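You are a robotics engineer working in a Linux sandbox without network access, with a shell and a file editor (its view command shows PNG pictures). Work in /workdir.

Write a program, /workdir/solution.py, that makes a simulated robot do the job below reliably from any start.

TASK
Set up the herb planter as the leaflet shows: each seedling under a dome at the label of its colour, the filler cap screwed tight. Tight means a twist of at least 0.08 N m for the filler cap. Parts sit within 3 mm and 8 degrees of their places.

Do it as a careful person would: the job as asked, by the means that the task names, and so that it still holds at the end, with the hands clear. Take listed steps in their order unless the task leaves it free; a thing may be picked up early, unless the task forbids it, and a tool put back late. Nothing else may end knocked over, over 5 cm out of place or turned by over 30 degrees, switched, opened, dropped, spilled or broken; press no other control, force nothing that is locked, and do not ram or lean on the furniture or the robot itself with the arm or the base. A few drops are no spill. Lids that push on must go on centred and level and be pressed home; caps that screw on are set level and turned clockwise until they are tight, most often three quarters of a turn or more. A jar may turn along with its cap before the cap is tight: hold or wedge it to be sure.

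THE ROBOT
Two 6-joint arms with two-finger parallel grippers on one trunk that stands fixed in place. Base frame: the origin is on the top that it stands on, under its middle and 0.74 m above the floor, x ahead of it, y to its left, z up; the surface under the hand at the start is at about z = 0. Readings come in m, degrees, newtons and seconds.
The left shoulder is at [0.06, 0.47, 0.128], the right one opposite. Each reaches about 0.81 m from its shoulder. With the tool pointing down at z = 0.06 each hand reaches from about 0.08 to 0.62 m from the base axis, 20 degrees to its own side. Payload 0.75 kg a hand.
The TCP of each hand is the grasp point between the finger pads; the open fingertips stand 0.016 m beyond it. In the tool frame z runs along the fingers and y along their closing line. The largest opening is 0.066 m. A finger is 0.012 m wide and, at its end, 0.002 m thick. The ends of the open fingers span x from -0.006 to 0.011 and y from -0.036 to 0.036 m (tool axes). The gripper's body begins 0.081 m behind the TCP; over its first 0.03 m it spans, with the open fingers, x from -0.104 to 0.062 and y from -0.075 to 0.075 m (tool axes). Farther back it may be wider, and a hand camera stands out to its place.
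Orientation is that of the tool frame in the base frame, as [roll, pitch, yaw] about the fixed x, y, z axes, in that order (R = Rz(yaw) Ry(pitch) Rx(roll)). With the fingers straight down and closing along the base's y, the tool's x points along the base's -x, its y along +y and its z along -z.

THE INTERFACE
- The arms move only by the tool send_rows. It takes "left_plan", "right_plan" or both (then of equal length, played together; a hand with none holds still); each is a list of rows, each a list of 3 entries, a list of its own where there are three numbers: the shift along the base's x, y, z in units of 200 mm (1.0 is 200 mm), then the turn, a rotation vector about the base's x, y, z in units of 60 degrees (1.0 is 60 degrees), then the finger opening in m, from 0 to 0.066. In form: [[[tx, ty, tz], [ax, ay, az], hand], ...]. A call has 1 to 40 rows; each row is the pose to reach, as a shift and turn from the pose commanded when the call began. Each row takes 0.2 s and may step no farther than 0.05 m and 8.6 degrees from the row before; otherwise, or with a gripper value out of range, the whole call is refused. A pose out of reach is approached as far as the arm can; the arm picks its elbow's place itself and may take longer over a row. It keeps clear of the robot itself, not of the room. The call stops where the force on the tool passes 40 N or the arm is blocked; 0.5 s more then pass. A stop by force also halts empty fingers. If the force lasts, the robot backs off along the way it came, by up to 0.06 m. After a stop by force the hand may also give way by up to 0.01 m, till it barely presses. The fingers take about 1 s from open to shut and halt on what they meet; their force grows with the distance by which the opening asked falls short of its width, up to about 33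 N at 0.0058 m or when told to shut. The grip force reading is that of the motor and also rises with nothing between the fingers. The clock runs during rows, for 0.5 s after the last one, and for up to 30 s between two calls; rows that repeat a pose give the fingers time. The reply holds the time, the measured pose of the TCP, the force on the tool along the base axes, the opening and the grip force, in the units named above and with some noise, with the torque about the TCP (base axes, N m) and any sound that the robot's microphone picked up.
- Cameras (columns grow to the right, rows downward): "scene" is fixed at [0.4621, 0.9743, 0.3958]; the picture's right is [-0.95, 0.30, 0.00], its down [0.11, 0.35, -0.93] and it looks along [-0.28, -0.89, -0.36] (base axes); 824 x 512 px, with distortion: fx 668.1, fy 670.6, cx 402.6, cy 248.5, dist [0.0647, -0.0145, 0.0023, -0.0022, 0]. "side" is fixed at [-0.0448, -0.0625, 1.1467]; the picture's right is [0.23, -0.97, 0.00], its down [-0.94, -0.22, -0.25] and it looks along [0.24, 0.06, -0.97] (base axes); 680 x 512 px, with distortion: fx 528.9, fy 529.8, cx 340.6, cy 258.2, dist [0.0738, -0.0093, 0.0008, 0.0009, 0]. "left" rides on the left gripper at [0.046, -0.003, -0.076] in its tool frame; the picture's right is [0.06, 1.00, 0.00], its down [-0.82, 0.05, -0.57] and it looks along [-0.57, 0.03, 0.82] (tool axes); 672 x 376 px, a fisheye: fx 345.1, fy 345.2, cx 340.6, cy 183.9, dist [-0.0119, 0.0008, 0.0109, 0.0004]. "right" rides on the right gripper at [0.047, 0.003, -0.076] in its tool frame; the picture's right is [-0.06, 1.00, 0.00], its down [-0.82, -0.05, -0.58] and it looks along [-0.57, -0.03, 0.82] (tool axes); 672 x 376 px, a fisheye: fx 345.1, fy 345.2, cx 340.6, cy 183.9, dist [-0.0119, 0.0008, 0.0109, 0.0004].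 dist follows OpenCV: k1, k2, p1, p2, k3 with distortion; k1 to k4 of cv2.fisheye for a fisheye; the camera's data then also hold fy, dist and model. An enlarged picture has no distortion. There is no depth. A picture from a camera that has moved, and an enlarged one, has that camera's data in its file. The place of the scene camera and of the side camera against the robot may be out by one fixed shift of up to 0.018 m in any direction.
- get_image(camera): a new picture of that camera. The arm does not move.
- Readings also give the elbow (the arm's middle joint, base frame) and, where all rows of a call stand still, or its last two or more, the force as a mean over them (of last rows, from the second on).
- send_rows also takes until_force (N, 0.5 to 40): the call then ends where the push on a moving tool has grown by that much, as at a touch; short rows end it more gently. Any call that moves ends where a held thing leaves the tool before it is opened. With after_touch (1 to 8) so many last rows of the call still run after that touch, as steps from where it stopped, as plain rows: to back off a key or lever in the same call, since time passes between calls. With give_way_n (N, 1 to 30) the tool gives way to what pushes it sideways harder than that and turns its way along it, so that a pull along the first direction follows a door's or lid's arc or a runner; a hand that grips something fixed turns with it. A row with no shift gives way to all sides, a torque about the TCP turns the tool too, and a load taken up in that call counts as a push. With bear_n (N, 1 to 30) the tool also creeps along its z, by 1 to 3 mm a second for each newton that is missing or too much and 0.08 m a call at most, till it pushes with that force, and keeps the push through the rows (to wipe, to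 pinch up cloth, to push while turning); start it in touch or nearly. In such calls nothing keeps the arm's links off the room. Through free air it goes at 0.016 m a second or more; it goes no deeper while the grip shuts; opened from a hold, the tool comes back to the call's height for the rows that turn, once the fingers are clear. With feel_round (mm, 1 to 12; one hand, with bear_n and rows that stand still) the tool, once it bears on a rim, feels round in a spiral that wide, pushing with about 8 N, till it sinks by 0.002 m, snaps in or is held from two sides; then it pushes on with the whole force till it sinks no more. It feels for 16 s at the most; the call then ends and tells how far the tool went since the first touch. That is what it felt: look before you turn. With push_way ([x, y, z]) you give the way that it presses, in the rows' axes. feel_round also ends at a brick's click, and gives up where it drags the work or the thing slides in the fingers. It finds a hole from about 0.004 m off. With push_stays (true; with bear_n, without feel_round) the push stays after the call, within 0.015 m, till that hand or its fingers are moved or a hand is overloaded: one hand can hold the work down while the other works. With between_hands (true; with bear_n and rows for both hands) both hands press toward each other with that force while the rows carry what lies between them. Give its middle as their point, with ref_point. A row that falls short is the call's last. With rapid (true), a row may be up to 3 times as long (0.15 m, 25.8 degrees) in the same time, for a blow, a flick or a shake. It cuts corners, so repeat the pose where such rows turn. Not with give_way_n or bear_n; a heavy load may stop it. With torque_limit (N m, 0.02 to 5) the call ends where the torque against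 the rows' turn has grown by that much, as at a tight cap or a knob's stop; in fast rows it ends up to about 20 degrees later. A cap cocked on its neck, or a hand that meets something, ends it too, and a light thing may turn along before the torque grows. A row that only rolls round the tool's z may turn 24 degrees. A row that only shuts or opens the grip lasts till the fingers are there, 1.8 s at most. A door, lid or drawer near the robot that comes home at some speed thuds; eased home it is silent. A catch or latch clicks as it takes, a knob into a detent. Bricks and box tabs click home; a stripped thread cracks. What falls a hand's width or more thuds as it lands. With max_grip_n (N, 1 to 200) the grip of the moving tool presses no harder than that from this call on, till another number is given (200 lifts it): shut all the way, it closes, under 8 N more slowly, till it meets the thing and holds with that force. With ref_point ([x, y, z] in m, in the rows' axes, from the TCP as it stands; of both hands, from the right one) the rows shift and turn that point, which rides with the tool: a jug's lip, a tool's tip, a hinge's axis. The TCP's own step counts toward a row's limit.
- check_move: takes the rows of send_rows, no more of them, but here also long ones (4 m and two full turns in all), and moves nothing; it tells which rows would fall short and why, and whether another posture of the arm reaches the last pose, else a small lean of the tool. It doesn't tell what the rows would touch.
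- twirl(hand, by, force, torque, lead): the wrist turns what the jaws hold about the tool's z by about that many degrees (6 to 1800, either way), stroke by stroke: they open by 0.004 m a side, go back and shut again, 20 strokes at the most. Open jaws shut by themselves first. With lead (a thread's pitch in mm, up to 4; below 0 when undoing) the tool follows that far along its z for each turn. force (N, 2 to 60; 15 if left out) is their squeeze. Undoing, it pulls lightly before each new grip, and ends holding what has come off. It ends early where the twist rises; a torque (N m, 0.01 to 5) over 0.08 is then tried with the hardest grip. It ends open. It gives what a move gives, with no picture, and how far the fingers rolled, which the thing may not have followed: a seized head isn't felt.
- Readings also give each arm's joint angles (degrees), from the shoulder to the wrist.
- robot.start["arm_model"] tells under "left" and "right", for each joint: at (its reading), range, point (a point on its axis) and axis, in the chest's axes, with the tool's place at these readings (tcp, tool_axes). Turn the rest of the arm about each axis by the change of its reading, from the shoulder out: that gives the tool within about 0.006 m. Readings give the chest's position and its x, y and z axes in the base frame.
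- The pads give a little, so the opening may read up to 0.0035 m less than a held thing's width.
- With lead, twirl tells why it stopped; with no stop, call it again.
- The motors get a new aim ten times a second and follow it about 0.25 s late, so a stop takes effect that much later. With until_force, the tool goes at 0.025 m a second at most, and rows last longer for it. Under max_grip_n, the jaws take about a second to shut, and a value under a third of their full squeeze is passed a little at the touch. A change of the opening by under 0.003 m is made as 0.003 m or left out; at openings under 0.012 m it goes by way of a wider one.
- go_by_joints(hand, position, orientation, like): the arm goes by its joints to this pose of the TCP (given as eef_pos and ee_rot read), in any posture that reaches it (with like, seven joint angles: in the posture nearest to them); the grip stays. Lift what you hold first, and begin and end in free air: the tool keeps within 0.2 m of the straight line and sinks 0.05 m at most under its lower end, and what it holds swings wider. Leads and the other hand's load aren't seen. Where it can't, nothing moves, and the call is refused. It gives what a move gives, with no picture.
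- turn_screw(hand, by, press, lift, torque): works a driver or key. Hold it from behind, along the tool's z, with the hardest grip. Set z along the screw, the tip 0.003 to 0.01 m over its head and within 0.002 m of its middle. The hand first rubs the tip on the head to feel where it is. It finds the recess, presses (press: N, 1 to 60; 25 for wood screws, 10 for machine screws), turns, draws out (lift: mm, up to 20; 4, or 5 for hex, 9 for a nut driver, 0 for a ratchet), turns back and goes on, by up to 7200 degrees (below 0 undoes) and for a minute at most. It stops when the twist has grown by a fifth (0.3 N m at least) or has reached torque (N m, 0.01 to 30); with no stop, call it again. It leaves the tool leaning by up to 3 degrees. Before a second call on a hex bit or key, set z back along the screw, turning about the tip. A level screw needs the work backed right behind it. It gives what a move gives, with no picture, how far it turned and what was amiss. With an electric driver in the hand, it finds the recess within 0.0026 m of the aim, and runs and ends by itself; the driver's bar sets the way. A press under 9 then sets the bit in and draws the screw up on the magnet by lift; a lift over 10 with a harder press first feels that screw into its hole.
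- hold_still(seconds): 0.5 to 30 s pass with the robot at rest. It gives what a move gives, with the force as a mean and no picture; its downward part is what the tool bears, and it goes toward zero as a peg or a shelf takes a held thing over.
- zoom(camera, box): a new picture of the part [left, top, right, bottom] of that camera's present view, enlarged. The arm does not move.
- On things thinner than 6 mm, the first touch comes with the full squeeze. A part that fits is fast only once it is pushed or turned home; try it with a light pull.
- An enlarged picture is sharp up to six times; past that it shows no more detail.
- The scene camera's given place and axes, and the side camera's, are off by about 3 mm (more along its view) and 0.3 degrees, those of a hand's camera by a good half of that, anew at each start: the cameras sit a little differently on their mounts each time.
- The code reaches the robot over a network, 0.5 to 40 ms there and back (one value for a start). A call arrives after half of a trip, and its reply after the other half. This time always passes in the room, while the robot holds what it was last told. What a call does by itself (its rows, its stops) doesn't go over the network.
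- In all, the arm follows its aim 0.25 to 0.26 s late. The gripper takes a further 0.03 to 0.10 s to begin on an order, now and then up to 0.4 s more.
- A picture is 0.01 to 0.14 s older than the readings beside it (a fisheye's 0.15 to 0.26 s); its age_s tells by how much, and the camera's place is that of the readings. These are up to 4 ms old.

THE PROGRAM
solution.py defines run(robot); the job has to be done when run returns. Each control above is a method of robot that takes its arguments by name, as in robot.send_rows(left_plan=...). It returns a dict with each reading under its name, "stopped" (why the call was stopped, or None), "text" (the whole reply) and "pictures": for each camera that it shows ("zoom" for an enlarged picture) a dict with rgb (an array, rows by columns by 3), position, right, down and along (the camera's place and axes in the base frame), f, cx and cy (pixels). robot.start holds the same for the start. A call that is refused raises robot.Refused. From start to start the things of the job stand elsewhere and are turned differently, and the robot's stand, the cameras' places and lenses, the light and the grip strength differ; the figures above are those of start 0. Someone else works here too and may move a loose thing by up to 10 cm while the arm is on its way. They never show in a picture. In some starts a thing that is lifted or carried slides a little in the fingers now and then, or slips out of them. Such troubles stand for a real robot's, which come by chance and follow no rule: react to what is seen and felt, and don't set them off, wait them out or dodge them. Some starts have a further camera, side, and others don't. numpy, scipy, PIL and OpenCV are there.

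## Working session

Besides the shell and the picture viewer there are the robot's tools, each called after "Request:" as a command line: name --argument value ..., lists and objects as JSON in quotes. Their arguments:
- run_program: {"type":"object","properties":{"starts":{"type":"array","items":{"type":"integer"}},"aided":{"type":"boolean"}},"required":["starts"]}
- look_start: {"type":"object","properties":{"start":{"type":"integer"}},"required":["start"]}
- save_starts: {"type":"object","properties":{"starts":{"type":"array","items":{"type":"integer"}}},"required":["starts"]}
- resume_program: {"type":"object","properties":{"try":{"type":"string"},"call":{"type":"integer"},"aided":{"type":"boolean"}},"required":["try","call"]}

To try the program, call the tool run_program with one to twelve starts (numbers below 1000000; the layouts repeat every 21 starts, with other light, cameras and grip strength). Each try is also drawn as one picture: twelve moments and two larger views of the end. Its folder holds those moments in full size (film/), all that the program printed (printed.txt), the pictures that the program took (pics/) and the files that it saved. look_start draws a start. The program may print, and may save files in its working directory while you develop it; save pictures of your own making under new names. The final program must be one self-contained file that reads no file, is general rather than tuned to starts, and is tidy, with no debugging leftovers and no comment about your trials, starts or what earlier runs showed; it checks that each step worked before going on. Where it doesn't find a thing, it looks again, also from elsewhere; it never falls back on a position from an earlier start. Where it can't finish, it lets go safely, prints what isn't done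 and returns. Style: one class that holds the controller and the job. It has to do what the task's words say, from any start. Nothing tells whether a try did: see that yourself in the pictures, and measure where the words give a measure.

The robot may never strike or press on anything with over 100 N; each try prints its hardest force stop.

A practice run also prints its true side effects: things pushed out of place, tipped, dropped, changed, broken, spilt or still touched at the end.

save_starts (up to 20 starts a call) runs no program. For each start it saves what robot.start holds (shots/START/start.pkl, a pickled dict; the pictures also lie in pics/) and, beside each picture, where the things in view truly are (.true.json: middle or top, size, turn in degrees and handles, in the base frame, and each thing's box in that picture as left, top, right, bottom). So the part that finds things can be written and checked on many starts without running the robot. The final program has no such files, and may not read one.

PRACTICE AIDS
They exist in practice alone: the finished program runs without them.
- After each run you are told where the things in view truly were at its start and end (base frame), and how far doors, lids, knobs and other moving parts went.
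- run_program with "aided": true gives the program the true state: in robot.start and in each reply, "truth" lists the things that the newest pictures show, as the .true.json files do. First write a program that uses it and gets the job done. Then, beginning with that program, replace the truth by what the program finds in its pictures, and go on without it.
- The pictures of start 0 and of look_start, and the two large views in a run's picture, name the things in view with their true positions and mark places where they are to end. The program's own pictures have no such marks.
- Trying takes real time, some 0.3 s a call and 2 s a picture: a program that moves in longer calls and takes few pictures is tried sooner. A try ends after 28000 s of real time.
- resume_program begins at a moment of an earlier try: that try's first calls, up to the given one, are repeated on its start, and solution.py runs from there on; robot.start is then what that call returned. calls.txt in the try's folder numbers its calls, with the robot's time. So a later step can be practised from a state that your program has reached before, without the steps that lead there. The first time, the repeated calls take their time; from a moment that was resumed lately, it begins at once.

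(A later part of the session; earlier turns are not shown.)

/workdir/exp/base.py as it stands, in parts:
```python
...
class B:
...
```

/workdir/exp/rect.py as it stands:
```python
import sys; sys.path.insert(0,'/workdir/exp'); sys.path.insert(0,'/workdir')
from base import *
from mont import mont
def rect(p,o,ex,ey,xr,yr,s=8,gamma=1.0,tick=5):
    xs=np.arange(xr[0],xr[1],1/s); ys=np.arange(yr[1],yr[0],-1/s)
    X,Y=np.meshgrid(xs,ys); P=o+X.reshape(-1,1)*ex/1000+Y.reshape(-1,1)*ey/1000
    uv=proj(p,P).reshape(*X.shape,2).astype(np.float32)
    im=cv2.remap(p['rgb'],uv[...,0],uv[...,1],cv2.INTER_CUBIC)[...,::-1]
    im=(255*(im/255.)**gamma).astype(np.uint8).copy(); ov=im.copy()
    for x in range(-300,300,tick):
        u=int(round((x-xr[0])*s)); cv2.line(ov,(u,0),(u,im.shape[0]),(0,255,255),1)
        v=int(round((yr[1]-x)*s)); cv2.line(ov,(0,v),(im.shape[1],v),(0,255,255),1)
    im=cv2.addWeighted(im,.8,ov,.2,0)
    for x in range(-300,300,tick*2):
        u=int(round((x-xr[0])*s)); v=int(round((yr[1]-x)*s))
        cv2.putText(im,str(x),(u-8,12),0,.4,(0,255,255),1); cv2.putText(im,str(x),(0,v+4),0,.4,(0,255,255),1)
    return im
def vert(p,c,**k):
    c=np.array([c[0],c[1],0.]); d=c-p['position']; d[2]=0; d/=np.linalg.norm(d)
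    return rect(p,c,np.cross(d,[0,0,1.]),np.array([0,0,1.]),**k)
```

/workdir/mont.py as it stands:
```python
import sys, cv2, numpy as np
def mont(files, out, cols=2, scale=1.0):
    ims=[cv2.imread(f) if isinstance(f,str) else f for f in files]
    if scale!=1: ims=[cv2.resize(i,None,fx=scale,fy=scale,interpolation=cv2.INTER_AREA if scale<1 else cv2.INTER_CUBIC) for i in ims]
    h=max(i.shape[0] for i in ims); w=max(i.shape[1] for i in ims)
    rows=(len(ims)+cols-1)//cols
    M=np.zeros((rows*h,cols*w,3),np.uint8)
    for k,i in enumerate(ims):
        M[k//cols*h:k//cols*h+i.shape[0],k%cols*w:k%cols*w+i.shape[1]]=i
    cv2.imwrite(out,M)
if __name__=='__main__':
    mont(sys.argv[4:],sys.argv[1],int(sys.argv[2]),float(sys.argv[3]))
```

View /workdir/tmp/a.png

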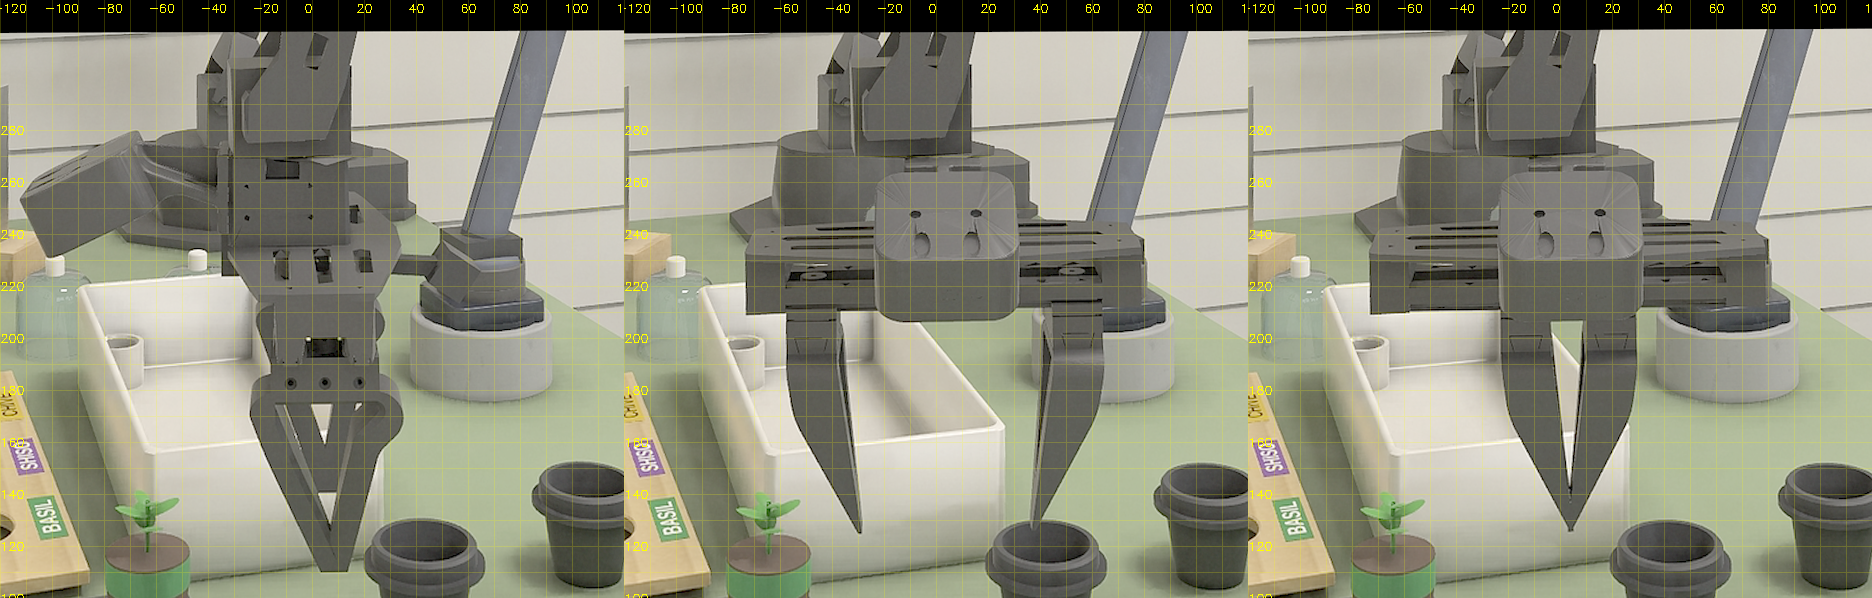

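View /workdir/tmp/b.png

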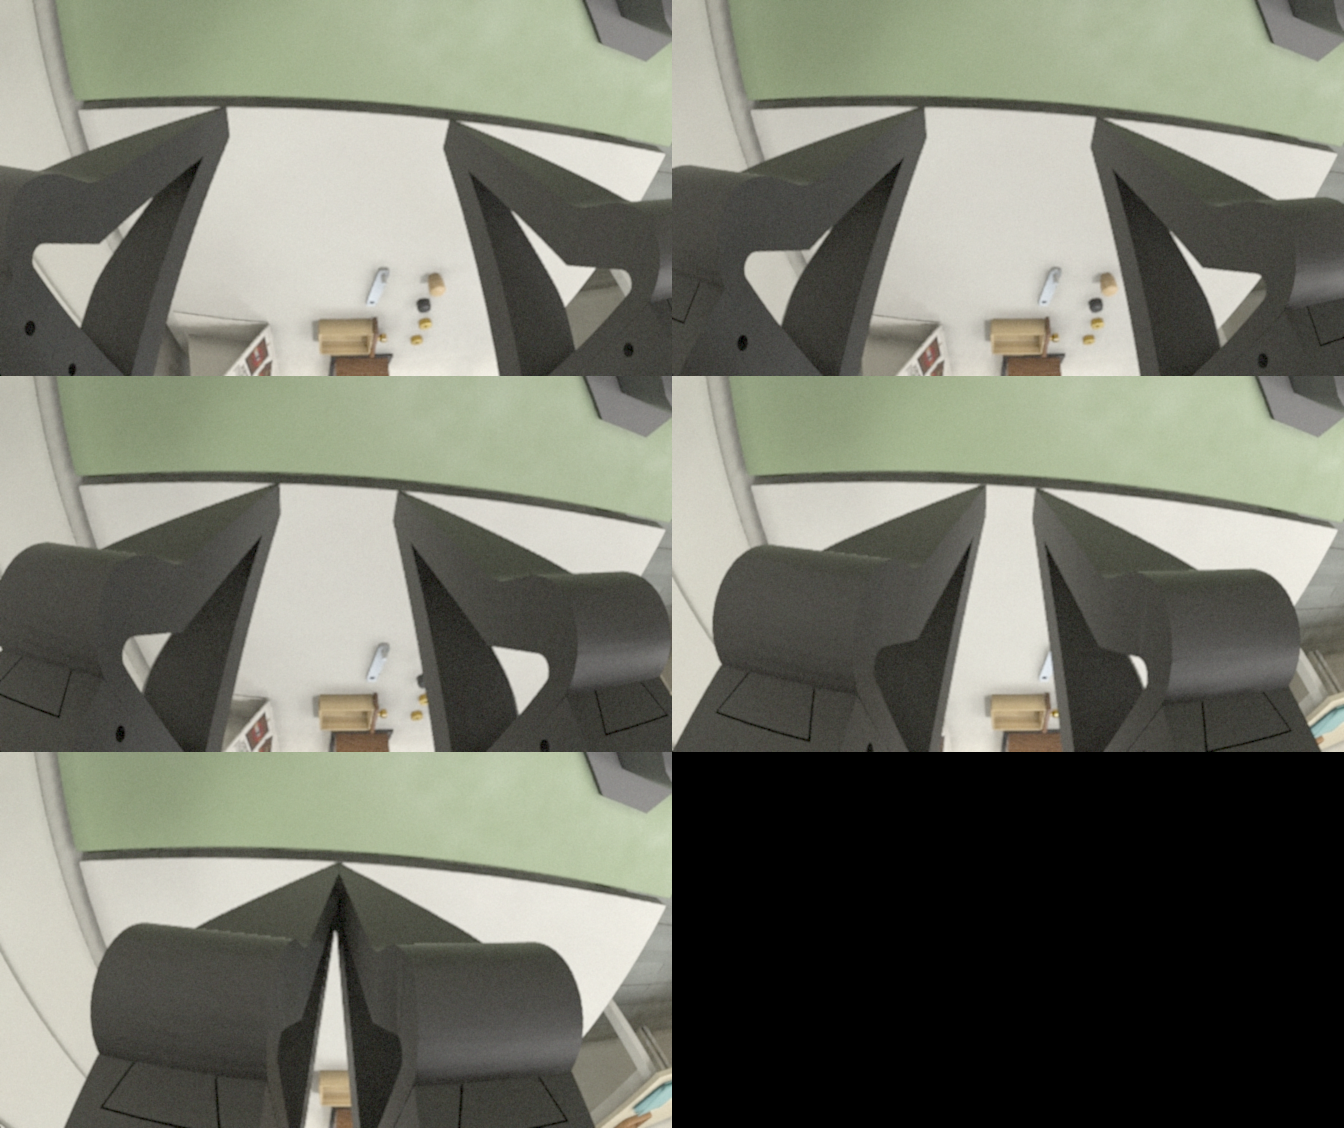

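```bash
cd /workdir; python3 - <<'E'
import sys; sys.path.insert(0,'exp')
from rect import *
import json,glob
def table(rgb):
    x=rgb.reshape(-1,3).astype(float)[::7]; l=np.log(x+4); a=l[:,0]-l[:,1]; b=l[:,2]-l[:,1]
    m=(a<-.04)&(b<-.15)&(a>-.5)&(x[:,1]>40)&(a+b<-.35)
    return np.median(x[m],0),m.mean()
for i in range(20):
    s=pickle.load(open(f'shots/{i}/start.pkl','rb')); o=[]
    for c in ('left','right','side','scene'):
        t,f=table(s['pictures'][c]['rgb']); o.append(f"{c} {t.astype(int)} {np.log(t[0]/t[1]):.2f} {np.log(t[2]/t[1]):.2f} ({f:.2f})")
    print(i,' | '.join(o))
L=pickle.load(open('runs/006_start0/log.pkl','rb'))
for d in L:
    if d['tag']=='cal' and 'left' in d['pictures']:
        im=d['pictures']['left']['rgb']; t,f=table(im); print(t.astype(int),round(f,2),im[290:310,40:60].mean((0,1)).round(0),int(im.mean()),end=' | ')
print([d['pictures']['left']['dist'] for d in L[:1]],[(pickle.load(open(f'shots/{i}/start.pkl','rb'))['pictures']['left']['f']) for i in range(8)])
E
```

```text
0 left [101 116  80] -0.14 -0.37 (0.30) | right [ 99 115  80] -0.15 -0.36 (0.33) | side [ 92 108  74] -0.16 -0.38 (0.40) | scene [110 123  85] -0.11 -0.37 (0.31)
1 left [94 99 62] -0.05 -0.47 (0.12) | right [106 114  74] -0.07 -0.43 (0.34) | side [94 99 62] -0.05 -0.47 (0.07) | scene [117 124  80] -0.06 -0.44 (0.26)
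2 left [ 99 116  83] -0.16 -0.33 (0.31) | right [ 92 106  76] -0.14 -0.33 (0.34) | side [94 98 65] -0.04 -0.41 (0.01) | scene [75 86 60] -0.14 -0.36 (0.07)
3 left [118 132  90] -0.11 -0.38 (0.29) | right [ 96 104  69] -0.08 -0.41 (0.21) | side [102 119  83] -0.15 -0.36 (0.30) | scene [107 118  77] -0.10 -0.43 (0.32)
4 left [ 87 103  70] -0.17 -0.39 (0.34) | right [84 95 63] -0.12 -0.41 (0.39) | side [82 92 61] -0.12 -0.41 (0.29) | scene [109 120  79] -0.10 -0.42 (0.27)
5 left [109 117  77] -0.07 -0.42 (0.26) | right [ 96 109  74] -0.13 -0.39 (0.31) | side [107 121  83] -0.12 -0.38 (0.30) | scene [114 129  88] -0.12 -0.38 (0.26)
6 left [117 131  90] -0.11 -0.38 (0.34) | right [ 96 107  70] -0.11 -0.42 (0.29) | side [117 127  84] -0.08 -0.41 (0.28) | scene [116 136  95] -0.16 -0.36 (0.19)
7 left [104 118  84] -0.13 -0.34 (0.35) | right [71 85 62] -0.18 -0.32 (0.25) | side [ 90 100  70] -0.11 -0.36 (0.18) | scene [120 139 100] -0.15 -0.33 (0.27)
8 left [123 130  85] -0.06 -0.42 (0.20) | right [113 127  89] -0.12 -0.36 (0.23) | side [122 130  85] -0.06 -0.42 (0.18) | scene [132 149 100] -0.12 -0.40 (0.23)
9 left [ 94 108  77] -0.14 -0.34 (0.32) | right [ 90 103  70] -0.13 -0.39 (0.32) | side [ 96 113  78] -0.16 -0.37 (0.32) | scene [110 118  76] -0.07 -0.44 (0.29)
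10 left [86 96 65] -0.11 -0.39 (0.31) | right [83 92 61] -0.10 -0.41 (0.35) | side [ 93 107  74] -0.14 -0.37 (0.23) | scene [117 137  95] -0.16 -0.37 (0.25)
11 left [109 126  89] -0.14 -0.35 (0.30) | right [ 87 105  75] -0.19 -0.34 (0.21) | side [ 94 112  79] -0.18 -0.35 (0.43) | scene [106 122  84] -0.14 -0.37 (0.26)
12 left [ 99 111  77] -0.11 -0.37 (0.34) | right [ 90 109  79] -0.19 -0.32 (0.29) | side [108 125  91] -0.15 -0.32 (0.37) | scene [115 131  92] -0.13 -0.35 (0.29)
13 left [105 116  80] -0.10 -0.37 (0.33) | right [ 93 110  79] -0.17 -0.33 (0.23) | side [105 125  90] -0.17 -0.33 (0.31) | scene [110 126  88] -0.14 -0.36 (0.22)
14 left [102 113  72] -0.10 -0.45 (0.33) | right [ 92 104  67] -0.12 -0.44 (0.25) | side [109 121  79] -0.10 -0.43 (0.36) | scene [ 91 104  68] -0.13 -0.42 (0.31)
15 left [114 128  87] -0.12 -0.39 (0.31) | right [104 118  81] -0.13 -0.38 (0.38) | side [113 123  83] -0.08 -0.39 (0.30) | scene [101 114  75] -0.12 -0.42 (0.20)
16 left [125 141  92] -0.12 -0.43 (0.36) | right [109 123  84] -0.12 -0.38 (0.31) | side [125 139  93] -0.11 -0.40 (0.33) | scene [141 159 110] -0.12 -0.37 (0.25)
17 left [103 117  81] -0.13 -0.37 (0.32) | right [ 95 112  78] -0.16 -0.36 (0.32) | side [ 95 109  77] -0.14 -0.35 (0.29) | scene [ 99 119  84] -0.18 -0.35 (0.27)
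18 left [109 123  85] -0.12 -0.37 (0.35) | right [86 93 61] -0.08 -0.42 (0.30) | side [73 82 56] -0.12 -0.38 (0.29) | scene [ 98 110  73] -0.12 -0.41 (0.25)
19 left [70 82 54] -0.16 -0.42 (0.31) | right [ 90 100  65] -0.11 -0.43 (0.28) | side [ 94 104  69] -0.10 -0.41 (0.38) | scene [102 117  77] -0.14 -0.42 (0.31)
[ 99 113  78] 0.16 [43. 43. 38.] 94 | [102 118  81] 0.21 [49. 48. 43.] 94 | [ 89 102  71] 0.19 [52. 53. 47.] 89 | [ 89 102  71] 0.28 [54. 54. 48.] 79 | [ 98 112  79] 0.18 [44. 43. 38.] 95 | [ 87 100  68] 0.29 [52. 51. 46.] 83 | [100 115  79] 0.28 [52. 51. 46.] 89 | [ 92 106  74] 0.13 [50. 50. 44.] 95 | [101 117  80] 0.27 [42. 44. 34.] 92 | [ 96 110  76] 0.23 [34. 34. 29.] 86 | [102 117  82] 0.25 [51. 54. 46.] 94 | [ 90 104  72] 0.14 [38. 35. 26.] 83 | [ 91 104  73] 0.21 [46. 48. 40.] 85 | [ 94 108  75] 0.23 [51. 52. 46.] 91 | [ 92 105  72] 0.2 [30. 29. 26.] 91 | [79 91 62] 0.18 [37. 39. 29.] 83 | [ 93 108  74] 0.2 [26. 27. 22.] 82 | [102 118  82] 0.28 [56. 56. 50.] 94 | [ 96 111  76] 0.22 [52. 52. 47.] 92 | [100 115  81] 0.22 [44. 43. 37.] 88 | [ 96 109  77] 0.24 [50. 52. 44.] 97 | [105 121  84] 0.33 [52. 52. 47.] 93 | [array([-0.0119,  0.0008,  0.0109,  0.0004])] [345.1, 345.1, 345.1, 345.1, 345.1, 345.1, 345.1, 345.1]
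```

```bash
mkdir -p /workdir/src; cd /workdir; cat > src/a_geom.py <<'E'
"""Sets up the herb planter, guided by the two hand cameras."""
import cv2
import numpy as np
from scipy.spatial import ConvexHull
from scipy.spatial.transform import Rotation

MM = 1e-3
DEG = np.pi / 180
UP = np.array([0.0, 0.0, 1.0])


# ------------------------------------------------------------------ geometry

def unit(v):
    v = np.asarray(v, float)
    return v / (np.linalg.norm(v, axis=-1, keepdims=True) + 1e-12)


def skew(w):
    return np.array([[0, -w[2], w[1]], [w[2], 0, -w[0]], [-w[1], w[0], 0]], float)


def rot(w):
    """Rotation matrix of a rotation vector."""
    angle = np.sqrt(w[0] ** 2 + w[1] ** 2 + w[2] ** 2)
    if angle < 1e-12:
        return np.eye(3)
    k = skew(w) / angle
    return np.eye(3) + np.sin(angle) * k + (1 - np.cos(angle)) * k @ k


def rotvec(R):
    return Rotation.from_matrix(R).as_rotvec()


def frame(p=(0, 0, 0), R=None, yaw=0.0):
    T = np.eye(4)
    T[:3, :3] = rot(UP * yaw) if R is None else R
    T[:3, 3] = p
    return T


def inv(T):
    return frame(-T[:3, :3].T @ T[:3, 3], T[:3, :3].T)


def apply(T, points):
    return np.asarray(points, float) @ T[:3, :3].T + T[:3, 3]


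def step(d):
    """Frame of a small motion (shift, rotation vector)."""
    return frame(d[:3], rot(d[3:]))


def motion(A, B):
    """The small motion, in A's axes, that takes frame A to frame B."""
    D = inv(A) @ B
    return np.r_[D[:3, 3], rotvec(D[:3, :3])]


def adjoint(T):
    """Maps a small motion of frame T from its own axes to those of its parent."""
    R = T[:3, :3]
    return np.block([[R, skew(T[:3, 3]) @ R], [np.zeros((3, 3)), R]])


def moved(T, shift):
    return frame(T[:3, 3] + shift, T[:3, :3])


def heading(T):
    return np.arctan2(T[1, 0], T[0, 0])


def tilt(T):
    return np.arccos(np.clip(T[2, 2], -1, 1))


def wrap(angle, period=2 * np.pi):
    return (angle + period / 2) % period - period / 2


def tool_axes(yaw, lean=0.0):
    """Fingers down, the camera looking along yaw, the fingertips leaning that way by lean."""
    return rot(UP * yaw) @ rot([0, -lean, 0]) @ np.diag([-1.0, 1.0, -1.0])


def spread(shift, turn):
    """Covariance of a pose from its standard deviations in mm and degrees."""
    return np.diag(np.r_[np.broadcast_to(shift, 3) * MM, np.broadcast_to(turn, 3) * DEG] ** 2)


# ------------------------------------------------------------------ cameras

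def project(lens, points):
    """Pixels of points given in the camera's axes."""
    x, y, z = points[..., 0], points[..., 1], points[..., 2]
    if lens.get("model") == "fisheye":
        r = np.hypot(x, y) + 1e-12
        a = np.arctan2(r, z)
        k, a2 = lens["dist"], np.minimum(a, 1.3) ** 2
        s = a * (1 + a2 * (k[0] + a2 * (k[1] + a2 * (k[2] + a2 * k[3])))) / r
        x, y = x * s, y * s
    else:
        z = np.maximum(z, 1e-3)
        x, y = x / z, y / z
        if lens.get("model") == "radial":
            k1, k2, p1, p2, k3 = lens["dist"]
            r2 = np.minimum(x * x + y * y, 1.0)
            s = 1 + r2 * (k1 + r2 * (k2 + r2 * k3))
            x, y = (x * s + 2 * p1 * x * y + p2 * (r2 + 2 * x * x),
                    y * s + 2 * p2 * x * y + p1 * (r2 + 2 * y * y))
    return np.stack([lens["f"] * x + lens["cx"], lens.get("fy", lens["f"]) * y + lens["cy"]], -1)


def rays(lens, pixels):
    """Unit directions, in the camera's axes, of pixels."""
    pixels = np.asarray(pixels, float)
    scale = np.array([lens["f"], lens.get("fy", lens["f"])])
    xy = (pixels - [lens["cx"], lens["cy"]]) / scale
    for _ in range(5):
        r = np.linalg.norm(xy, axis=-1, keepdims=True) + 1e-12
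        if lens.get("model") == "fisheye":
            d = np.concatenate([xy / r * np.sin(r), np.cos(r)], -1)
        else:
            d = unit(np.concatenate([xy, np.ones_like(r)], -1))
        xy = xy + (pixels - project(lens, d)) / scale
    return d


def camera_frame(picture):
    axes = np.array([picture["right"], picture["down"], picture["along"]], float).T
    return frame(picture["position"], Rotation.from_matrix(axes).as_matrix())


E
cat > src/b_parts.py <<'E'
# ------------------------------------------------------------------ the parts' shapes (mm)

def solid(points, colour, hides_own=True):
    """A convex piece, as planes; it hides what lies behind it and is an obstacle."""
    points = np.asarray(points, float) * MM
    planes = np.unique(ConvexHull(points).equations.round(6), axis=0)
    middle = (points.min(0) + points.max(0)) / 2
    return dict(planes=planes, colour=colour, hides_own=hides_own, middle=middle, points=points,
                radius=np.linalg.norm(points - middle, axis=1).max())


def block(x, y, z, colour, hides_own=True):
    return solid([(a, b, c) for a in x for b in y for c in z], colour, hides_own)


def drum(profile, colour, at=(0, 0), hides_own=True):
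    turn = np.arange(16) * np.pi / 8
    return solid([(at[0] + r * np.cos(a), at[1] + r * np.sin(a), z) for r, z in profile for a in turn],
                 colour, hides_own)


def edge(points, tangent, normal_a, normal_b, colour_a, colour_b, spacing):
    """Samples of an edge between two faces; the tangent runs with face a on its left."""
    n = len(points)
    return dict(P=np.asarray(points, float) * MM, D=np.broadcast_to(unit(tangent), (n, 3)),
                A=np.broadcast_to(unit(normal_a), (n, 3)), B=np.broadcast_to(unit(normal_b), (n, 3)),
                a=np.full(n, COLOUR_ID[colour_a]), b=np.full(n, COLOUR_ID[colour_b]),
                spacing=np.full(n, spacing * MM))


def line(start, end, normal_a, normal_b, colour_a, colour_b, spacing=2.0, trim=1.5):
    start, end = np.array(start, float), np.array(end, float)
    length, tangent = np.linalg.norm(end - start), unit(end - start)
    along = np.linspace(trim, length - trim, max(2, int((length - 2 * trim) / spacing) + 1))
    return edge(start + along[:, None] * tangent, tangent, normal_a, normal_b, colour_a, colour_b, spacing)


def outline(x, y, z, colour, beyond=None, **options):
    """The edges round a level face that looks up; beyond is the colour round a flat label."""
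    corners = [(x[0], y[0], z), (x[1], y[0], z), (x[1], y[1], z), (x[0], y[1], z)]
    return [line(p, q, UP, UP if beyond else np.cross(np.subtract(q, p), UP), colour, beyond or colour, **options)
            for p, q in zip(corners, corners[1:] + corners[:1])]


def box_edges(x, y, z, colour, foot=True, bevel=0.0, **options):
    """The edges of a box; bevel sets them in where the box's own are rounded off."""
    x, y, z = [(lo + bevel, hi - bevel) for lo, hi in (x, y, z)]
    edges = outline(x, y, z[1], colour, **options)
    corners = np.array([(x[0], y[0], 0), (x[1], y[0], 0), (x[1], y[1], 0), (x[0], y[1], 0)], float)
    for k in range(4):
        before, p, q = corners[k - 1], corners[k], corners[(k + 1) % 4]
        side, last_side = np.cross(q - p, UP), np.cross(p - before, UP)
        edges.append(line(p + UP * z[0], p + UP * z[1], last_side, side, colour, colour, **options))
        if foot:
            edges.append(line(p + UP * z[0], q + UP * z[0], side, -UP, colour, colour, **options))
    return edges


def lathe(profile, at=(0, 0), spacing=1.5, skip=()):
    """Edges and flanks of a turned shape. Its profile (r, z, colour of the stretch that follows) runs
    up the outside and down the inside; skip lists the profile points that make no sharp edge."""
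    at = np.array([at[0], at[1], 0.0])
    stretch = [unit(np.subtract(q[:2], p[:2])) for p, q in zip(profile, profile[1:])]
    edges, flanks = [], []
    for k, (r, z, colour) in enumerate(profile[:-1]):
        r1, z1 = profile[k + 1][:2]
        if z1 > z and colour != "none":
            flanks.append(dict(at=at * MM, ends=np.array([[r, z], [r1, z1]]) * MM, colour=COLOUR_ID[colour],
                               spacing=spacing * MM))
        if k == 0 or k in skip:
            continue
        turn = np.linspace(0, 2 * np.pi, int(2 * np.pi * r / spacing), endpoint=False)
        out = np.stack([np.cos(turn), np.sin(turn), 0 * turn], 1)
        above, below = [out * s[1] - UP * s[0] for s in (stretch[k], stretch[k - 1])]
        edges.append(edge(at + out * r + UP * z, np.cross(UP, out), above, below, colour, profile[k - 1][2], spacing))
    return edges, flanks


def shape(solids, edges=(), turned=()):
    edges = list(edges) + [e for ring, _ in turned for e in ring]
    points = np.vstack([s["points"] for s in solids])
    middle = (points.min(0) + points.max(0)) / 2
    return dict(solids=solids, flanks=[f for _, flanks in turned for f in flanks], middle=middle,
                radius=np.linalg.norm(points - middle, axis=1).max(),
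                edges={key: np.concatenate([e[key] for e in edges]) for key in edges[0]} if edges else None)


# Colour as log red/green and log blue/green (mean, mean, spread, spread), then its range of brightness.
COLOURS = {
    "none": (9, 9, 1, 1, 0, 0),
    "table": (-0.13, -0.38, 0.07, 0.11, 25, 255),
    "white": (0.02, -0.12, 0.07, 0.10, 75, 255),
    "wood": (0.24, -0.62, 0.12, 0.22, 40, 255),
    "black": (0.0, -0.08, 0.25, 0.28, 0, 58),
    "blue": (-0.8, 0.55, 0.55, 0.32, 20, 255),
    "red": (1.25, -0.2, 0.5, 0.35, 25, 255),
    "cork": (0.35, -0.45, 0.16, 0.2, 40, 255),
    "soil": (0.3, -0.25, 0.2, 0.2, 12, 125),
    "green": (-0.9, -0.65, 0.42, 0.35, 22, 255),
    "purple": (0.42, 0.5, 0.28, 0.33, 18, 255),
    "yellow": (0.22, -1.6, 0.16, 0.55, 30, 255),
    "steel": (0.0, -0.15, 0.09, 0.14, 35, 255),
    "glass": (-0.17, -0.18, 0.09, 0.09, 35, 255),
}
COLOUR_ID = {name: k for k, name in enumerate(COLOURS)}
HERBS = ("green", "purple", "yellow")
HOLES = ((-85, -12), (0, -12), (85, -12))
STEM_HOLE, NECK, SOCKET = (125, 39), (-128, 43), (0, 45)


def tank_shape():
    walls = [block((-150, 150), y, (0, 70), "white") for y in ((-65, -61), (61, 65))]
    walls += [block(x, (-65, 65), (0, 70), "white") for x in ((-150, -146), (146, 150))]
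    inside = [block((-150, 150), (-65, 65), (0, 4), "white"), drum([(16, 4), (16, 34)], "white", STEM_HOLE)]
    edges = box_edges((-150, 150), (-65, 65), (0, 70), "white", bevel=0.5, spacing=3.0, trim=7)
    return shape(walls + inside, [e for e in edges if abs(e["D"][0, 2]) < 0.5])


def deck_shape():
    solids = [block((-150, 150), (-65, 65), (6, 14), "wood", hides_own=False),
              block((-17, 17), (32, 58), (14, 42), "white"), drum([(13, 14), (13, 24)], "white", NECK)]
    edges = box_edges((-150, 150), (-65, 65), (6, 14), "wood", spacing=2.5)
    edges += box_edges((-17, 17), (32, 58), (14, 42), "white", spacing=1.5)
    for (x, _), herb in zip(HOLES, HERBS):
        edges += outline((x - 26, x + 26), (-61, -46), 14, herb, beyond="wood")
    turned = [lathe([(30, 13.5, "wood"), (23.4, 13.5, "wood"), (23.4, 6, "wood"), (30, 6, "wood")], at, 2.0)
              for at in HOLES]
    turned.append(lathe([(16, 14, "wood"), (13, 14, "white"), (13, 23.5, "white"), (9, 24, "white")], NECK))
    return shape(solids, edges, turned)


SHAPES = {"tank": tank_shape(), "deck": deck_shape()}
FINGER = [(x, y, z) for xs, ys, z in (((-4, 10), (0, 2), 16), ((-21, 24), (4, 23), -34), ((-22, 32), (5, 27), -46),
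                                      ((-22, 32), (6, 27), -80)) for x in xs for y in ys]
FINGERS = [shape([solid([(x, side * y, z) for x, y, z in FINGER], "black")]) for side in (1, -1)]


E
cat > src/c_vision.py <<'E'
# ------------------------------------------------------------------ seeing

TABLE_RGB = np.array([96.6, 110.0, 75.2])


def table_gain(rgb):
    """The gain for each channel that gives the table its nominal colour, or None without enough table."""
    pixels = cv2.blur(rgb, (5, 5))[::4, ::4].reshape(-1, 3).astype(float)
    red, blue = np.log((pixels[:, [0, 2]] + 2) / (pixels[:, [1]] + 2)).T
    table = (red < 0.02) & (red > -0.3) & (blue > -0.6) & (red + blue < -0.4) & (pixels[:, 1] > 45)
    return TABLE_RGB / np.median(pixels[table], axis=0) if table.mean() > 0.08 else None


def likeness(rgb, colour):
    """How well pixels match a colour (0 to 1); colour is an id, or ids that broadcast against them."""
    red0, blue0, red_spread, blue_spread, dark, bright = np.moveaxis(np.array(list(COLOURS.values()))[colour], -1, 0)
    log = np.log(rgb + 4)
    d = ((log[..., 0] - log[..., 1] - red0) / red_spread) ** 2 + ((log[..., 2] - log[..., 1] - blue0) / blue_spread) ** 2
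    level = rgb.max(-1)
    in_range = np.clip((level - dark) / (0.3 * dark + 1) + 0.5, 0, 1) * np.clip((bright - level) / (0.4 * bright + 1) + 0.5 + (bright > 250), 0, 1)
    return in_range / (1 + (d / 2) ** 2)


def colour_map(view, colour):
    if colour not in view["maps"]:
        view["maps"][colour] = likeness(cv2.GaussianBlur(view["rgb"], (0, 0), 0.8), colour).astype(np.float32)
    return view["maps"][colour]


def sample(image, pixels):
    pixels = pixels.astype(np.float32)
    return cv2.remap(image, pixels[..., 0], pixels[..., 1], cv2.INTER_LINEAR, borderMode=cv2.BORDER_REPLICATE)


def entry(piece, eye, points, margin):
    """Where the lines from eye through points enter a solid (1 at the point itself, inf for a miss)."""
    normals, offsets = piece["planes"][:, :3], piece["planes"][:, 3]
    height = normals @ eye + offsets - margin
    rate = (points - eye) @ normals.T
    t = -height / np.where(np.abs(rate) < 1e-12, 1e-12, rate)
    enter, leave = np.where(rate < 0, t, 0).max(1), np.where(rate >= 0, t, np.inf).min(1)
    return np.where(enter < leave, enter, np.inf)


def contour(model, eye):
    """The edge samples that face the eye: points, tangents, the colours on their left and right, spacing."""
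    e = model["edges"]
    sight = unit(eye - e["P"])
    front_a, front_b = (sight * e["A"]).sum(1), (sight * e["B"]).sum(1)
    convex = (np.cross(e["A"], e["B"]) * e["D"]).sum(1) > -1e-6
    a_only, b_only = convex & (front_a > 0.1) & (front_b < 0.03), convex & (front_b > 0.1) & (front_a < 0.03)
    both = (front_a > 0.12) & (front_b > 0.12) & (e["a"] != e["b"])
    left, right = np.where(b_only, e["b"], e["a"]), np.where(both, e["b"], 0)
    keep = (a_only | b_only | both) & (left > 0)
    out = [[e["P"][keep]], [np.where(b_only[:, None], -e["D"], e["D"])[keep]], [left[keep]], [right[keep]],
           [e["spacing"][keep]]]
    for flank in model["flanks"]:
        (r0, z0), (r1, z1) = flank["ends"]
        slope, (x, y, z) = (r1 - r0) / (z1 - z0), eye - flank["at"]
        cosine = (r0 + slope * (z - z0)) / (np.hypot(x, y) + 1e-9)
        n = max(1, int(np.hypot(r1 - r0, z1 - z0) / flank["spacing"]))
        for side in (1, -1) if abs(cosine) < 0.97 else ():
            angle = np.arctan2(y, x) + side * np.arccos(cosine)
            ends = flank["at"] + np.outer([r0, r1], [np.cos(angle), np.sin(angle), 0]) + np.outer([z0, z1], UP)
            parts = (ends[0] + np.outer((np.arange(n) + 0.5) / n, ends[1] - ends[0]),
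                     np.tile(side * unit(ends[1] - ends[0]), (n, 1)), np.full(n, flank["colour"]), np.zeros(n, int),
                     np.full(n, flank["spacing"]))
            for collected, part in zip(out, parts):
                collected.append(part)
    return [np.concatenate(part) for part in out]


def visible_edges(view, model, pose, others):
    """The model's edge samples that show in a view. pose and the others' poses are in the camera's axes."""
    eye = inv(pose)[:3, 3]
    P, D, inner, outer, spacing = contour(model, eye)
    X = apply(pose, P)
    uv = project(view["lens"], X)
    height, width = view["rgb"].shape[:2]
    keep = (X[:, 2] > 0.02) & (uv > 4).all(1) & (uv < [width - 5, height - 5]).all(1)
    P, D, inner, outer, spacing, X, uv = [a[keep] for a in (P, D, inner, outer, spacing, X, uv)]
    distance = np.linalg.norm(X, axis=1)
    outward = unit(np.cross(D, eye - P))
    beside = P + outward * (distance * 2.0 / view["lens"]["f"])[:, None]
    keep = np.ones(len(P), bool)
    for piece in model["solids"]:
        if piece["hides_own"]:
            keep &= entry(piece, eye, P, -0.5 * MM) > 1 - 1.0 * MM / distance
    behind, behind_colour = np.full(len(P), np.inf), np.zeros(len(P), int)
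    for other, other_pose in [(model, pose)] + others:
        into = inv(other_pose) @ pose
        start, ends = apply(into, eye), apply(into, beside)
        sight = unit(ends - start)
        for piece in other["solids"]:
            to_piece = piece["middle"] - start
            near = np.flatnonzero(keep & (np.linalg.norm(np.cross(sight, to_piece), axis=1) < piece["radius"] + 3 * MM))
            if not len(near) or (other is model and not piece["hides_own"]):
                continue
            t = entry(piece, start, ends[near], 0.0)
            closer = t < behind[near]
            behind[near[closer]], behind_colour[near[closer]] = t[closer], COLOUR_ID[piece["colour"]]
            if other is not model and piece["colour"] != "glass":
                keep[near] &= entry(piece, start, apply(into, P[near]), 1.0 * MM) > 1 - 4 * MM / distance[near]
    keep &= (outer > 0) | (behind_colour != inner)
    along = (project(view["lens"], apply(pose, P + D * 1e-4)) - uv) / 1e-4
    normal = unit(along)[:, ::-1] * [-1, 1]
    weight = np.minimum(np.linalg.norm(along, axis=1) * spacing / 4, 1.0)
    return dict(P=P[keep], normal=normal[keep], inner=inner[keep], outer=outer[keep], weight=weight[keep])


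def linearise(lens, pose, P):
    """Pixels of a model's points and their change with a small motion of the model."""
    X = apply(pose, P)
    uv = project(lens, X)
    by_shift = np.stack([(project(lens, X + pose[:3, k] * 1e-5) - uv) / 1e-5 for k in range(3)], -1)
    return uv, np.concatenate([by_shift, np.cross(P[:, None, :], by_shift)], -1)


def rough_fit(view, edges, pose, cov, rng):
    """The motion within cov that best lays the edges on their colours, by a search that narrows."""
    pick = rng.permutation(len(edges["P"]))[:160]
    uv, J = linearise(view["lens"], pose, edges["P"][pick])
    normal, inner = edges["normal"][pick], edges["inner"][pick]
    values, axes = np.linalg.eigh(cov)
    root = axes * np.sqrt(np.maximum(values, 0))
    reach = np.sqrt(((J @ root) ** 2).sum((1, 2)).mean())
    size = np.sqrt(uv.var(0).sum())
    best, scale = np.zeros(6), 1.2
    while reach * scale > 1.2:
        draws = best + rng.standard_normal((1200, 6)) * scale
        draws[0] = best
        at = uv + np.einsum("nij,kj->kni", J @ root, draws)
        gap = np.clip(reach * scale / 4, 1.5, max(1.5, size / 5))
        score = -0.004 * len(pick) * (draws ** 2).sum(1)
        for colour in np.unique(inner):
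            k, image = inner == colour, colour_map(view, colour)
            score += (sample(image, at[:, k] - normal[k] * gap) - sample(image, at[:, k] + normal[k] * gap)).sum(1)
        best, scale = draws[np.argsort(-score)[:3]].mean(0) if scale < 1 else draws[score.argmax()], scale * 0.5
    return root @ best


def match_edges(view, edges, uv, reach):
    """For each sample, the offset along its normal of the best edge of its colours, and that edge's quality."""
    offsets = np.arange(-np.ceil(reach) - 3, np.ceil(reach) + 3.1, 0.5)
    normal = edges["normal"]
    at = uv[:, None] + normal[:, None] * offsets[None, :, None]
    along = (normal[:, ::-1] * [1, -1])[:, None]
    rgb = (sample(view["rgb"], at) + sample(view["rgb"], at + along) + sample(view["rgb"], at - along)) / 3
    inner, outer = likeness(rgb, edges["inner"][:, None]), likeness(rgb, edges["outer"][:, None])
    change = np.linalg.norm(rgb[:, 4:] - rgb[:, :-4], axis=-1)[:, 3:-3]
    gate = np.maximum(inner[:, :-10] - inner[:, 10:], 0)
    gate *= np.where(edges["outer"][:, None] > 0, 0.3 + 0.7 * outer[:, 10:], 1)
    offsets = offsets[5:-5]
    peak = np.zeros_like(change, bool)
    peak[:, 1:-1] = (change[:, 1:-1] >= change[:, :-2]) & (change[:, 1:-1] > change[:, 2:])
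    quality = peak * np.minimum(change / 18, 1) * np.minimum(gate * 2, 1)
    k = np.clip((quality * change ** 0.3 * np.exp(-0.5 * (offsets / reach) ** 2)).argmax(1), 1, len(offsets) - 2)
    n = np.arange(len(k))
    before, top, after = change[n, k - 1], change[n, k], change[n, k + 1]
    fine = np.clip(0.25 * (after - before) / np.maximum(2 * top - before - after, 1e-6), -0.5, 0.5)
    return offsets[k] + fine, quality[n, k]


def fit(view, model, pose, cov, others=()):
    """Fits a model, expected at pose within cov, to a view. Returns the fitted motion, the picture's
    information about it (matrix and vector), the share of its edges that were found and their length."""
    others, d = list(others), np.zeros(6)
    edges = visible_edges(view, model, pose, others)
    if edges["weight"].sum() < 4:
        return None
    d = rough_fit(view, edges, pose, cov, np.random.default_rng(0))
    prior = np.linalg.inv(cov + spread(0.01, 0.01))
    blur = view["blur"]
    for reach in (6 * blur, 3.5 * blur, 2.5 * blur):
        edges = visible_edges(view, model, pose @ step(d), others)
        if edges["weight"].sum() < 4:
            return None
        uv, J = linearise(view["lens"], pose @ step(d), edges["P"])
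        offset, quality = match_edges(view, edges, uv, reach)
        J = np.einsum("ni,nij->nj", edges["normal"], J)
        target = offset + J @ d
        for width in np.array([0.8, 0.5, 0.35, 0.3, 0.3]) * reach:
            w = edges["weight"] * quality / (1 + ((target - J @ d) / width) ** 2) ** 2 / (0.5 * blur) ** 2
            info, vector = (J.T * w) @ J, (J.T * w) @ target
            d = np.linalg.solve(info + prior, vector)
    found = edges["weight"] * (quality > 0.25) * (np.abs(target - J @ d) < 1.2 * blur)
    return dict(d=d, info=info, vector=vector, share=found.sum() / edges["weight"].sum(), length=found.sum(),
                edges=edges, residual=target - J @ d, quality=quality)


E
cat > exp/vtest.py <<'E'
import sys,pickle; sys.path.insert(0,'/workdir/exp'); sys.path.insert(0,'/workdir')
exec(''.join(open(f'/workdir/src/{f}.py').read() for f in ('a_geom','b_parts','c_vision')))
from mont import mont
np.set_printoptions(precision=2,suppress=True,linewidth=200,floatmode='fixed',sign=' ')
def mkview(p,gain=None):
    g=table_gain(p['rgb']); g=gain if g is None else g
    return dict(rgb=(p['rgb']*g).astype(np.float32),lens={k:v for k,v in p.items() if k!='rgb'},maps={},blur=1.0,gain=g)
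def rT(d,h): return frame(d[h+'_eef_pos'],Rotation.from_euler('xyz',d[h+'_ee_rot'],degrees=True).as_matrix())
def tT(t): return frame([t['centre'][0],t['centre'][1],t['foot_top_z'][0]],yaw=t['yaw']*DEG)
def draw(im,view,pose,r,s=1):
    uv=project(view['lens'],apply(pose,r['edges']['P']))
    for u,q,e in zip(uv,r['quality'],r['residual']):
        c=(0,255,0) if q>.25 and abs(e)<1.2 else (0,0,255) if q>.25 else (255,0,255)
        cv2.circle(im,tuple(int(x) for x in np.round(((u+.5)*s-.5)*8)),6,c,-1,shift=3)
def bgr(view,s=1): return cv2.resize(np.clip(view['rgb'][...,::-1]*1.2,0,255).astype(np.uint8),None,fx=s,fy=s,interpolation=cv2.INTER_CUBIC)
def fingers(cam,tool,g): return [(F,inv(cam)@tool@frame([0,s*g/2,0])) for F,s in zip(FINGERS,(1,-1))]
E
cat > exp/cal1.py <<'E'
exec(open('/workdir/exp/vtest.py').read())
import time
run=sys.argv[1]; L=pickle.load(open(run+'/log.pkl','rb')); T={t['name']:tT(t) for t in L[0]['truth']}
W={'deck':T['planter deck'],'tank':T['planter tank']}; ims=[]; out=[]; gain=np.ones(3); corr={'left':np.eye(4),'right':np.eye(4)}
for d in L:
    if 'left_eef_pos' in d: last=d
    if d['tag']!='cal': continue
    h=list(d['pictures'])[0]; v=mkview(d['pictures'][h],gain); gain=v['gain']; cam=camera_frame(v['lens']); tool=rT(last,h); fg=fingers(cam,tool,.066)
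    im=bgr(v); rec=dict(h=h,cam=cam,tool=tool,last=last); t0=time.time(); c=cam; C=spread(6,3)
    for n,o in (('deck','tank'),('tank','deck')):
        pose=inv(c)@W[n]; A=adjoint(inv(pose)); r=fit(v,SHAPES[n],pose,A@C@A.T,fg+[(SHAPES[o],inv(c)@W[o])])
        if r is None: continue
        r2=fit(v,SHAPES[n],pose@step(r['d']),A@spread(3,.7)@A.T,fg+[(SHAPES[o],pose@step(r['d'])@inv(W[n])@W[o])]); pose=pose@step(r['d']); r=r2
        pose=pose@step(r['d']); draw(im,v,pose,r); rec[n]=(pose,r['info'],r['share'],r['length'],r['edges'],r['residual'],r['quality'])
        if n=='deck': c=W[n]@inv(pose); C=spread(2,.6); m=motion(tool,c@inv(cam)@tool); print(h,m[:3]*1000,m[3:]/DEG,end=' ')
        print(n,'%.2f %d'%(r['share'],r['length']),end=' ')
    print('%.2f s'%(time.time()-t0)); ims.append(im); out.append(rec)
mont(ims[:6],'tmp/a.png',2); pickle.dump((W,out,L[0]['arm_model']),open(run+'/cal.pkl','wb'))
E
python3 exp/cal1.py runs/006_start0
```

```text
left [-1.76  2.16  0.07] [-0.13 -0.59 -0.42] deck 0.87 181 tank 0.93 88 1.02 s
left [-0.81  2.36 -0.93] [-0.39 -0.29 -0.49] deck 0.84 216 tank 1.00 103 1.09 s
left [ 0.26  1.46 -1.85] [ 0.04 -0.75 -0.64] deck 0.80 279 tank 1.00 108 0.99 s
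left [ 0.06  1.51 -1.27] [-0.19 -0.73 -0.63] deck 0.85 293 tank 1.00 14 0.78 s
left [-0.65  1.51 -1.53] [-0.02 -0.77 -0.52] deck 0.84 153 tank 0.99 95 0.89 s
left [ 0.61  1.38 -1.12] [-0.03 -0.57 -0.59] deck 0.85 369 tank 0.86 78 0.86 s
left [-0.37  2.56 -1.75] [-0.49 -0.49 -0.79] deck 0.76 202 tank 1.00 87 1.11 s
left [-0.58  0.11 -0.64] [-0.15 -0.75 -0.79] deck 0.86 163 tank 0.97 114 0.95 s
left [ 0.34  2.43 -1.28] [-0.48  0.01 -0.86] deck 0.86 366 tank 0.83 80 1.17 s
left [ 1.12  2.48 -0.75] [-0.28  0.25 -0.75] deck 0.82 244 tank 0.62 61 1.07 s
left [ 0.52  2.89 -0.98] [-0.24 -0.78 -0.61] deck 0.71 217 tank 1.00 103 0.99 s
left [ 1.67  3.42  0.16] [ 0.53  0.02 -0.62] deck 0.92 303 tank 0.67 76 0.94 s
left [ 0.31  2.13 -0.54] [-0.23 -0.75 -0.54] deck 0.75 264 tank 1.00 109 0.92 s
left [ 0.28  2.14 -1.02] [-0.27 -0.81 -0.68] deck 0.71 201 tank 1.00 100 1.09 s
left [-0.32  2.74 -1.86] [-0.29  0.07 -0.58] deck 0.93 323 tank 0.89 48 0.88 s
left [ 0.85  2.21 -1.77] [-0.43  0.03 -1.06] deck 0.88 411 tank 0.74 63 0.95 s
left [ 0.83  2.64 -1.48] [-0.25  0.25 -0.73] deck 0.87 313 tank 0.77 105 1.05 s
left [ 2.05  8.64 -3.03] [ 0.50  0.20 -0.67] deck 0.82 266 tank 1.00 47 0.91 s
left [ 0.25  2.55 -2.24] [ 0.28 -0.69 -0.81] deck 0.71 195 tank 1.00 96 1.07 s
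left [ 2.13  5.44 -3.44] [ 0.84  0.19 -0.52] deck 0.95 278 tank 0.60 92 1.03 s
left [ 0.02  1.81 -1.46] [-0.24 -0.66 -0.52] deck 0.73 237 tank 1.00 118 1.02 s
left [ 0.25  2.60 -4.89] [-0.30  0.39 -0.89] deck 0.83 259 tank 0.91 109 0.95 s
right [-4.08  4.07 -5.60] [ 2.38 -2.83  0.81] deck 0.87 225 tank 0.75 36 1.02 s
right [-1.85 15.91 -1.16] [-1.94 -3.05  0.03] deck 0.80 273 tank 1.00 120 0.96 s
right [-2.58  0.50 -3.27] [ 3.57 -1.23  0.50] deck 0.83 278 tank 0.65 59 1.05 s
right [ 10.51  12.97   0.56] [-3.66 -0.40  0.12] deck 0.90 292 tank 1.00 92 0.89 s
right [ 5.09 19.65 -1.75] [-2.76 -2.10  0.41] deck 0.87 63 tank 0.72 83 0.66 s
right [-7.86  9.77 -1.96] [ 0.99 -3.58  0.12] deck 0.82 232 tank 1.00 45 0.84 s
right [13.79 19.54 -4.79] [-3.11 -0.41  0.17] deck 0.80 97 tank 0.95 91 0.97 s
right [-4.62 15.30 -2.32] [-1.06 -3.40  0.23] deck 0.77 232 tank 1.00 107 1.22 s
right [-7.75 -1.53 -2.78] [ 2.82 -1.69  0.43] deck 0.91 246 tank 0.45 65 0.99 s
right [-8.06  7.57 -6.93] [ 0.12 -3.05  0.42] deck 0.83 235 tank 0.97 70 0.95 s
right [-8.89  3.86 -2.90] [ 1.76 -2.84  0.41] deck 0.93 268 tank 0.72 76 1.13 s
right [-6.70  7.89 -7.21] [ 2.61 -2.68  0.67] deck 0.82 211 tank 0.61 53 1.24 s
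right [ 0.12 15.41 -1.07] [-2.09 -3.13 -0.30] deck 0.69 254 tank 1.00 94 1.05 s
right [-4.36 14.02 -2.77] [-0.85 -3.44  0.51] deck 0.91 349 tank 1.00 103 0.92 s
right [ -5.41  13.58 -12.01] [ 2.27 -2.95  0.49] deck 0.75 173 tank 0.89 60 1.08 s
right [-0.42 16.62 -1.22] [-2.13 -2.85 -0.01] deck 0.77 261 tank 1.00 117 0.79 s
right [ 0.09 15.13 -3.38] [-1.80 -3.02  0.37] deck 0.86 339 tank 1.00 61 0.94 s
right [-7.44  9.12 -4.90] [ 1.16 -3.31  0.61] deck 0.73 217 tank 1.00 79 0.78 s
right [13.42 15.06 -0.69] [-3.53 -1.09 -0.15] deck 0.78 65 tank 0.93 122 0.70 s
right [-6.35 15.17 -6.36] [-1.09 -2.89  0.50] deck 0.69 184 tank 0.90 116 0.93 s
right [-5.59 12.54 -5.37] [ 0.00 -3.52  0.71] deck 0.87 282 tank 1.00 87 1.19 s
right [ 1.92 17.79 -4.10] [-2.59 -2.19  0.54] deck 0.82 125 tank 0.99 73 0.86 s
```

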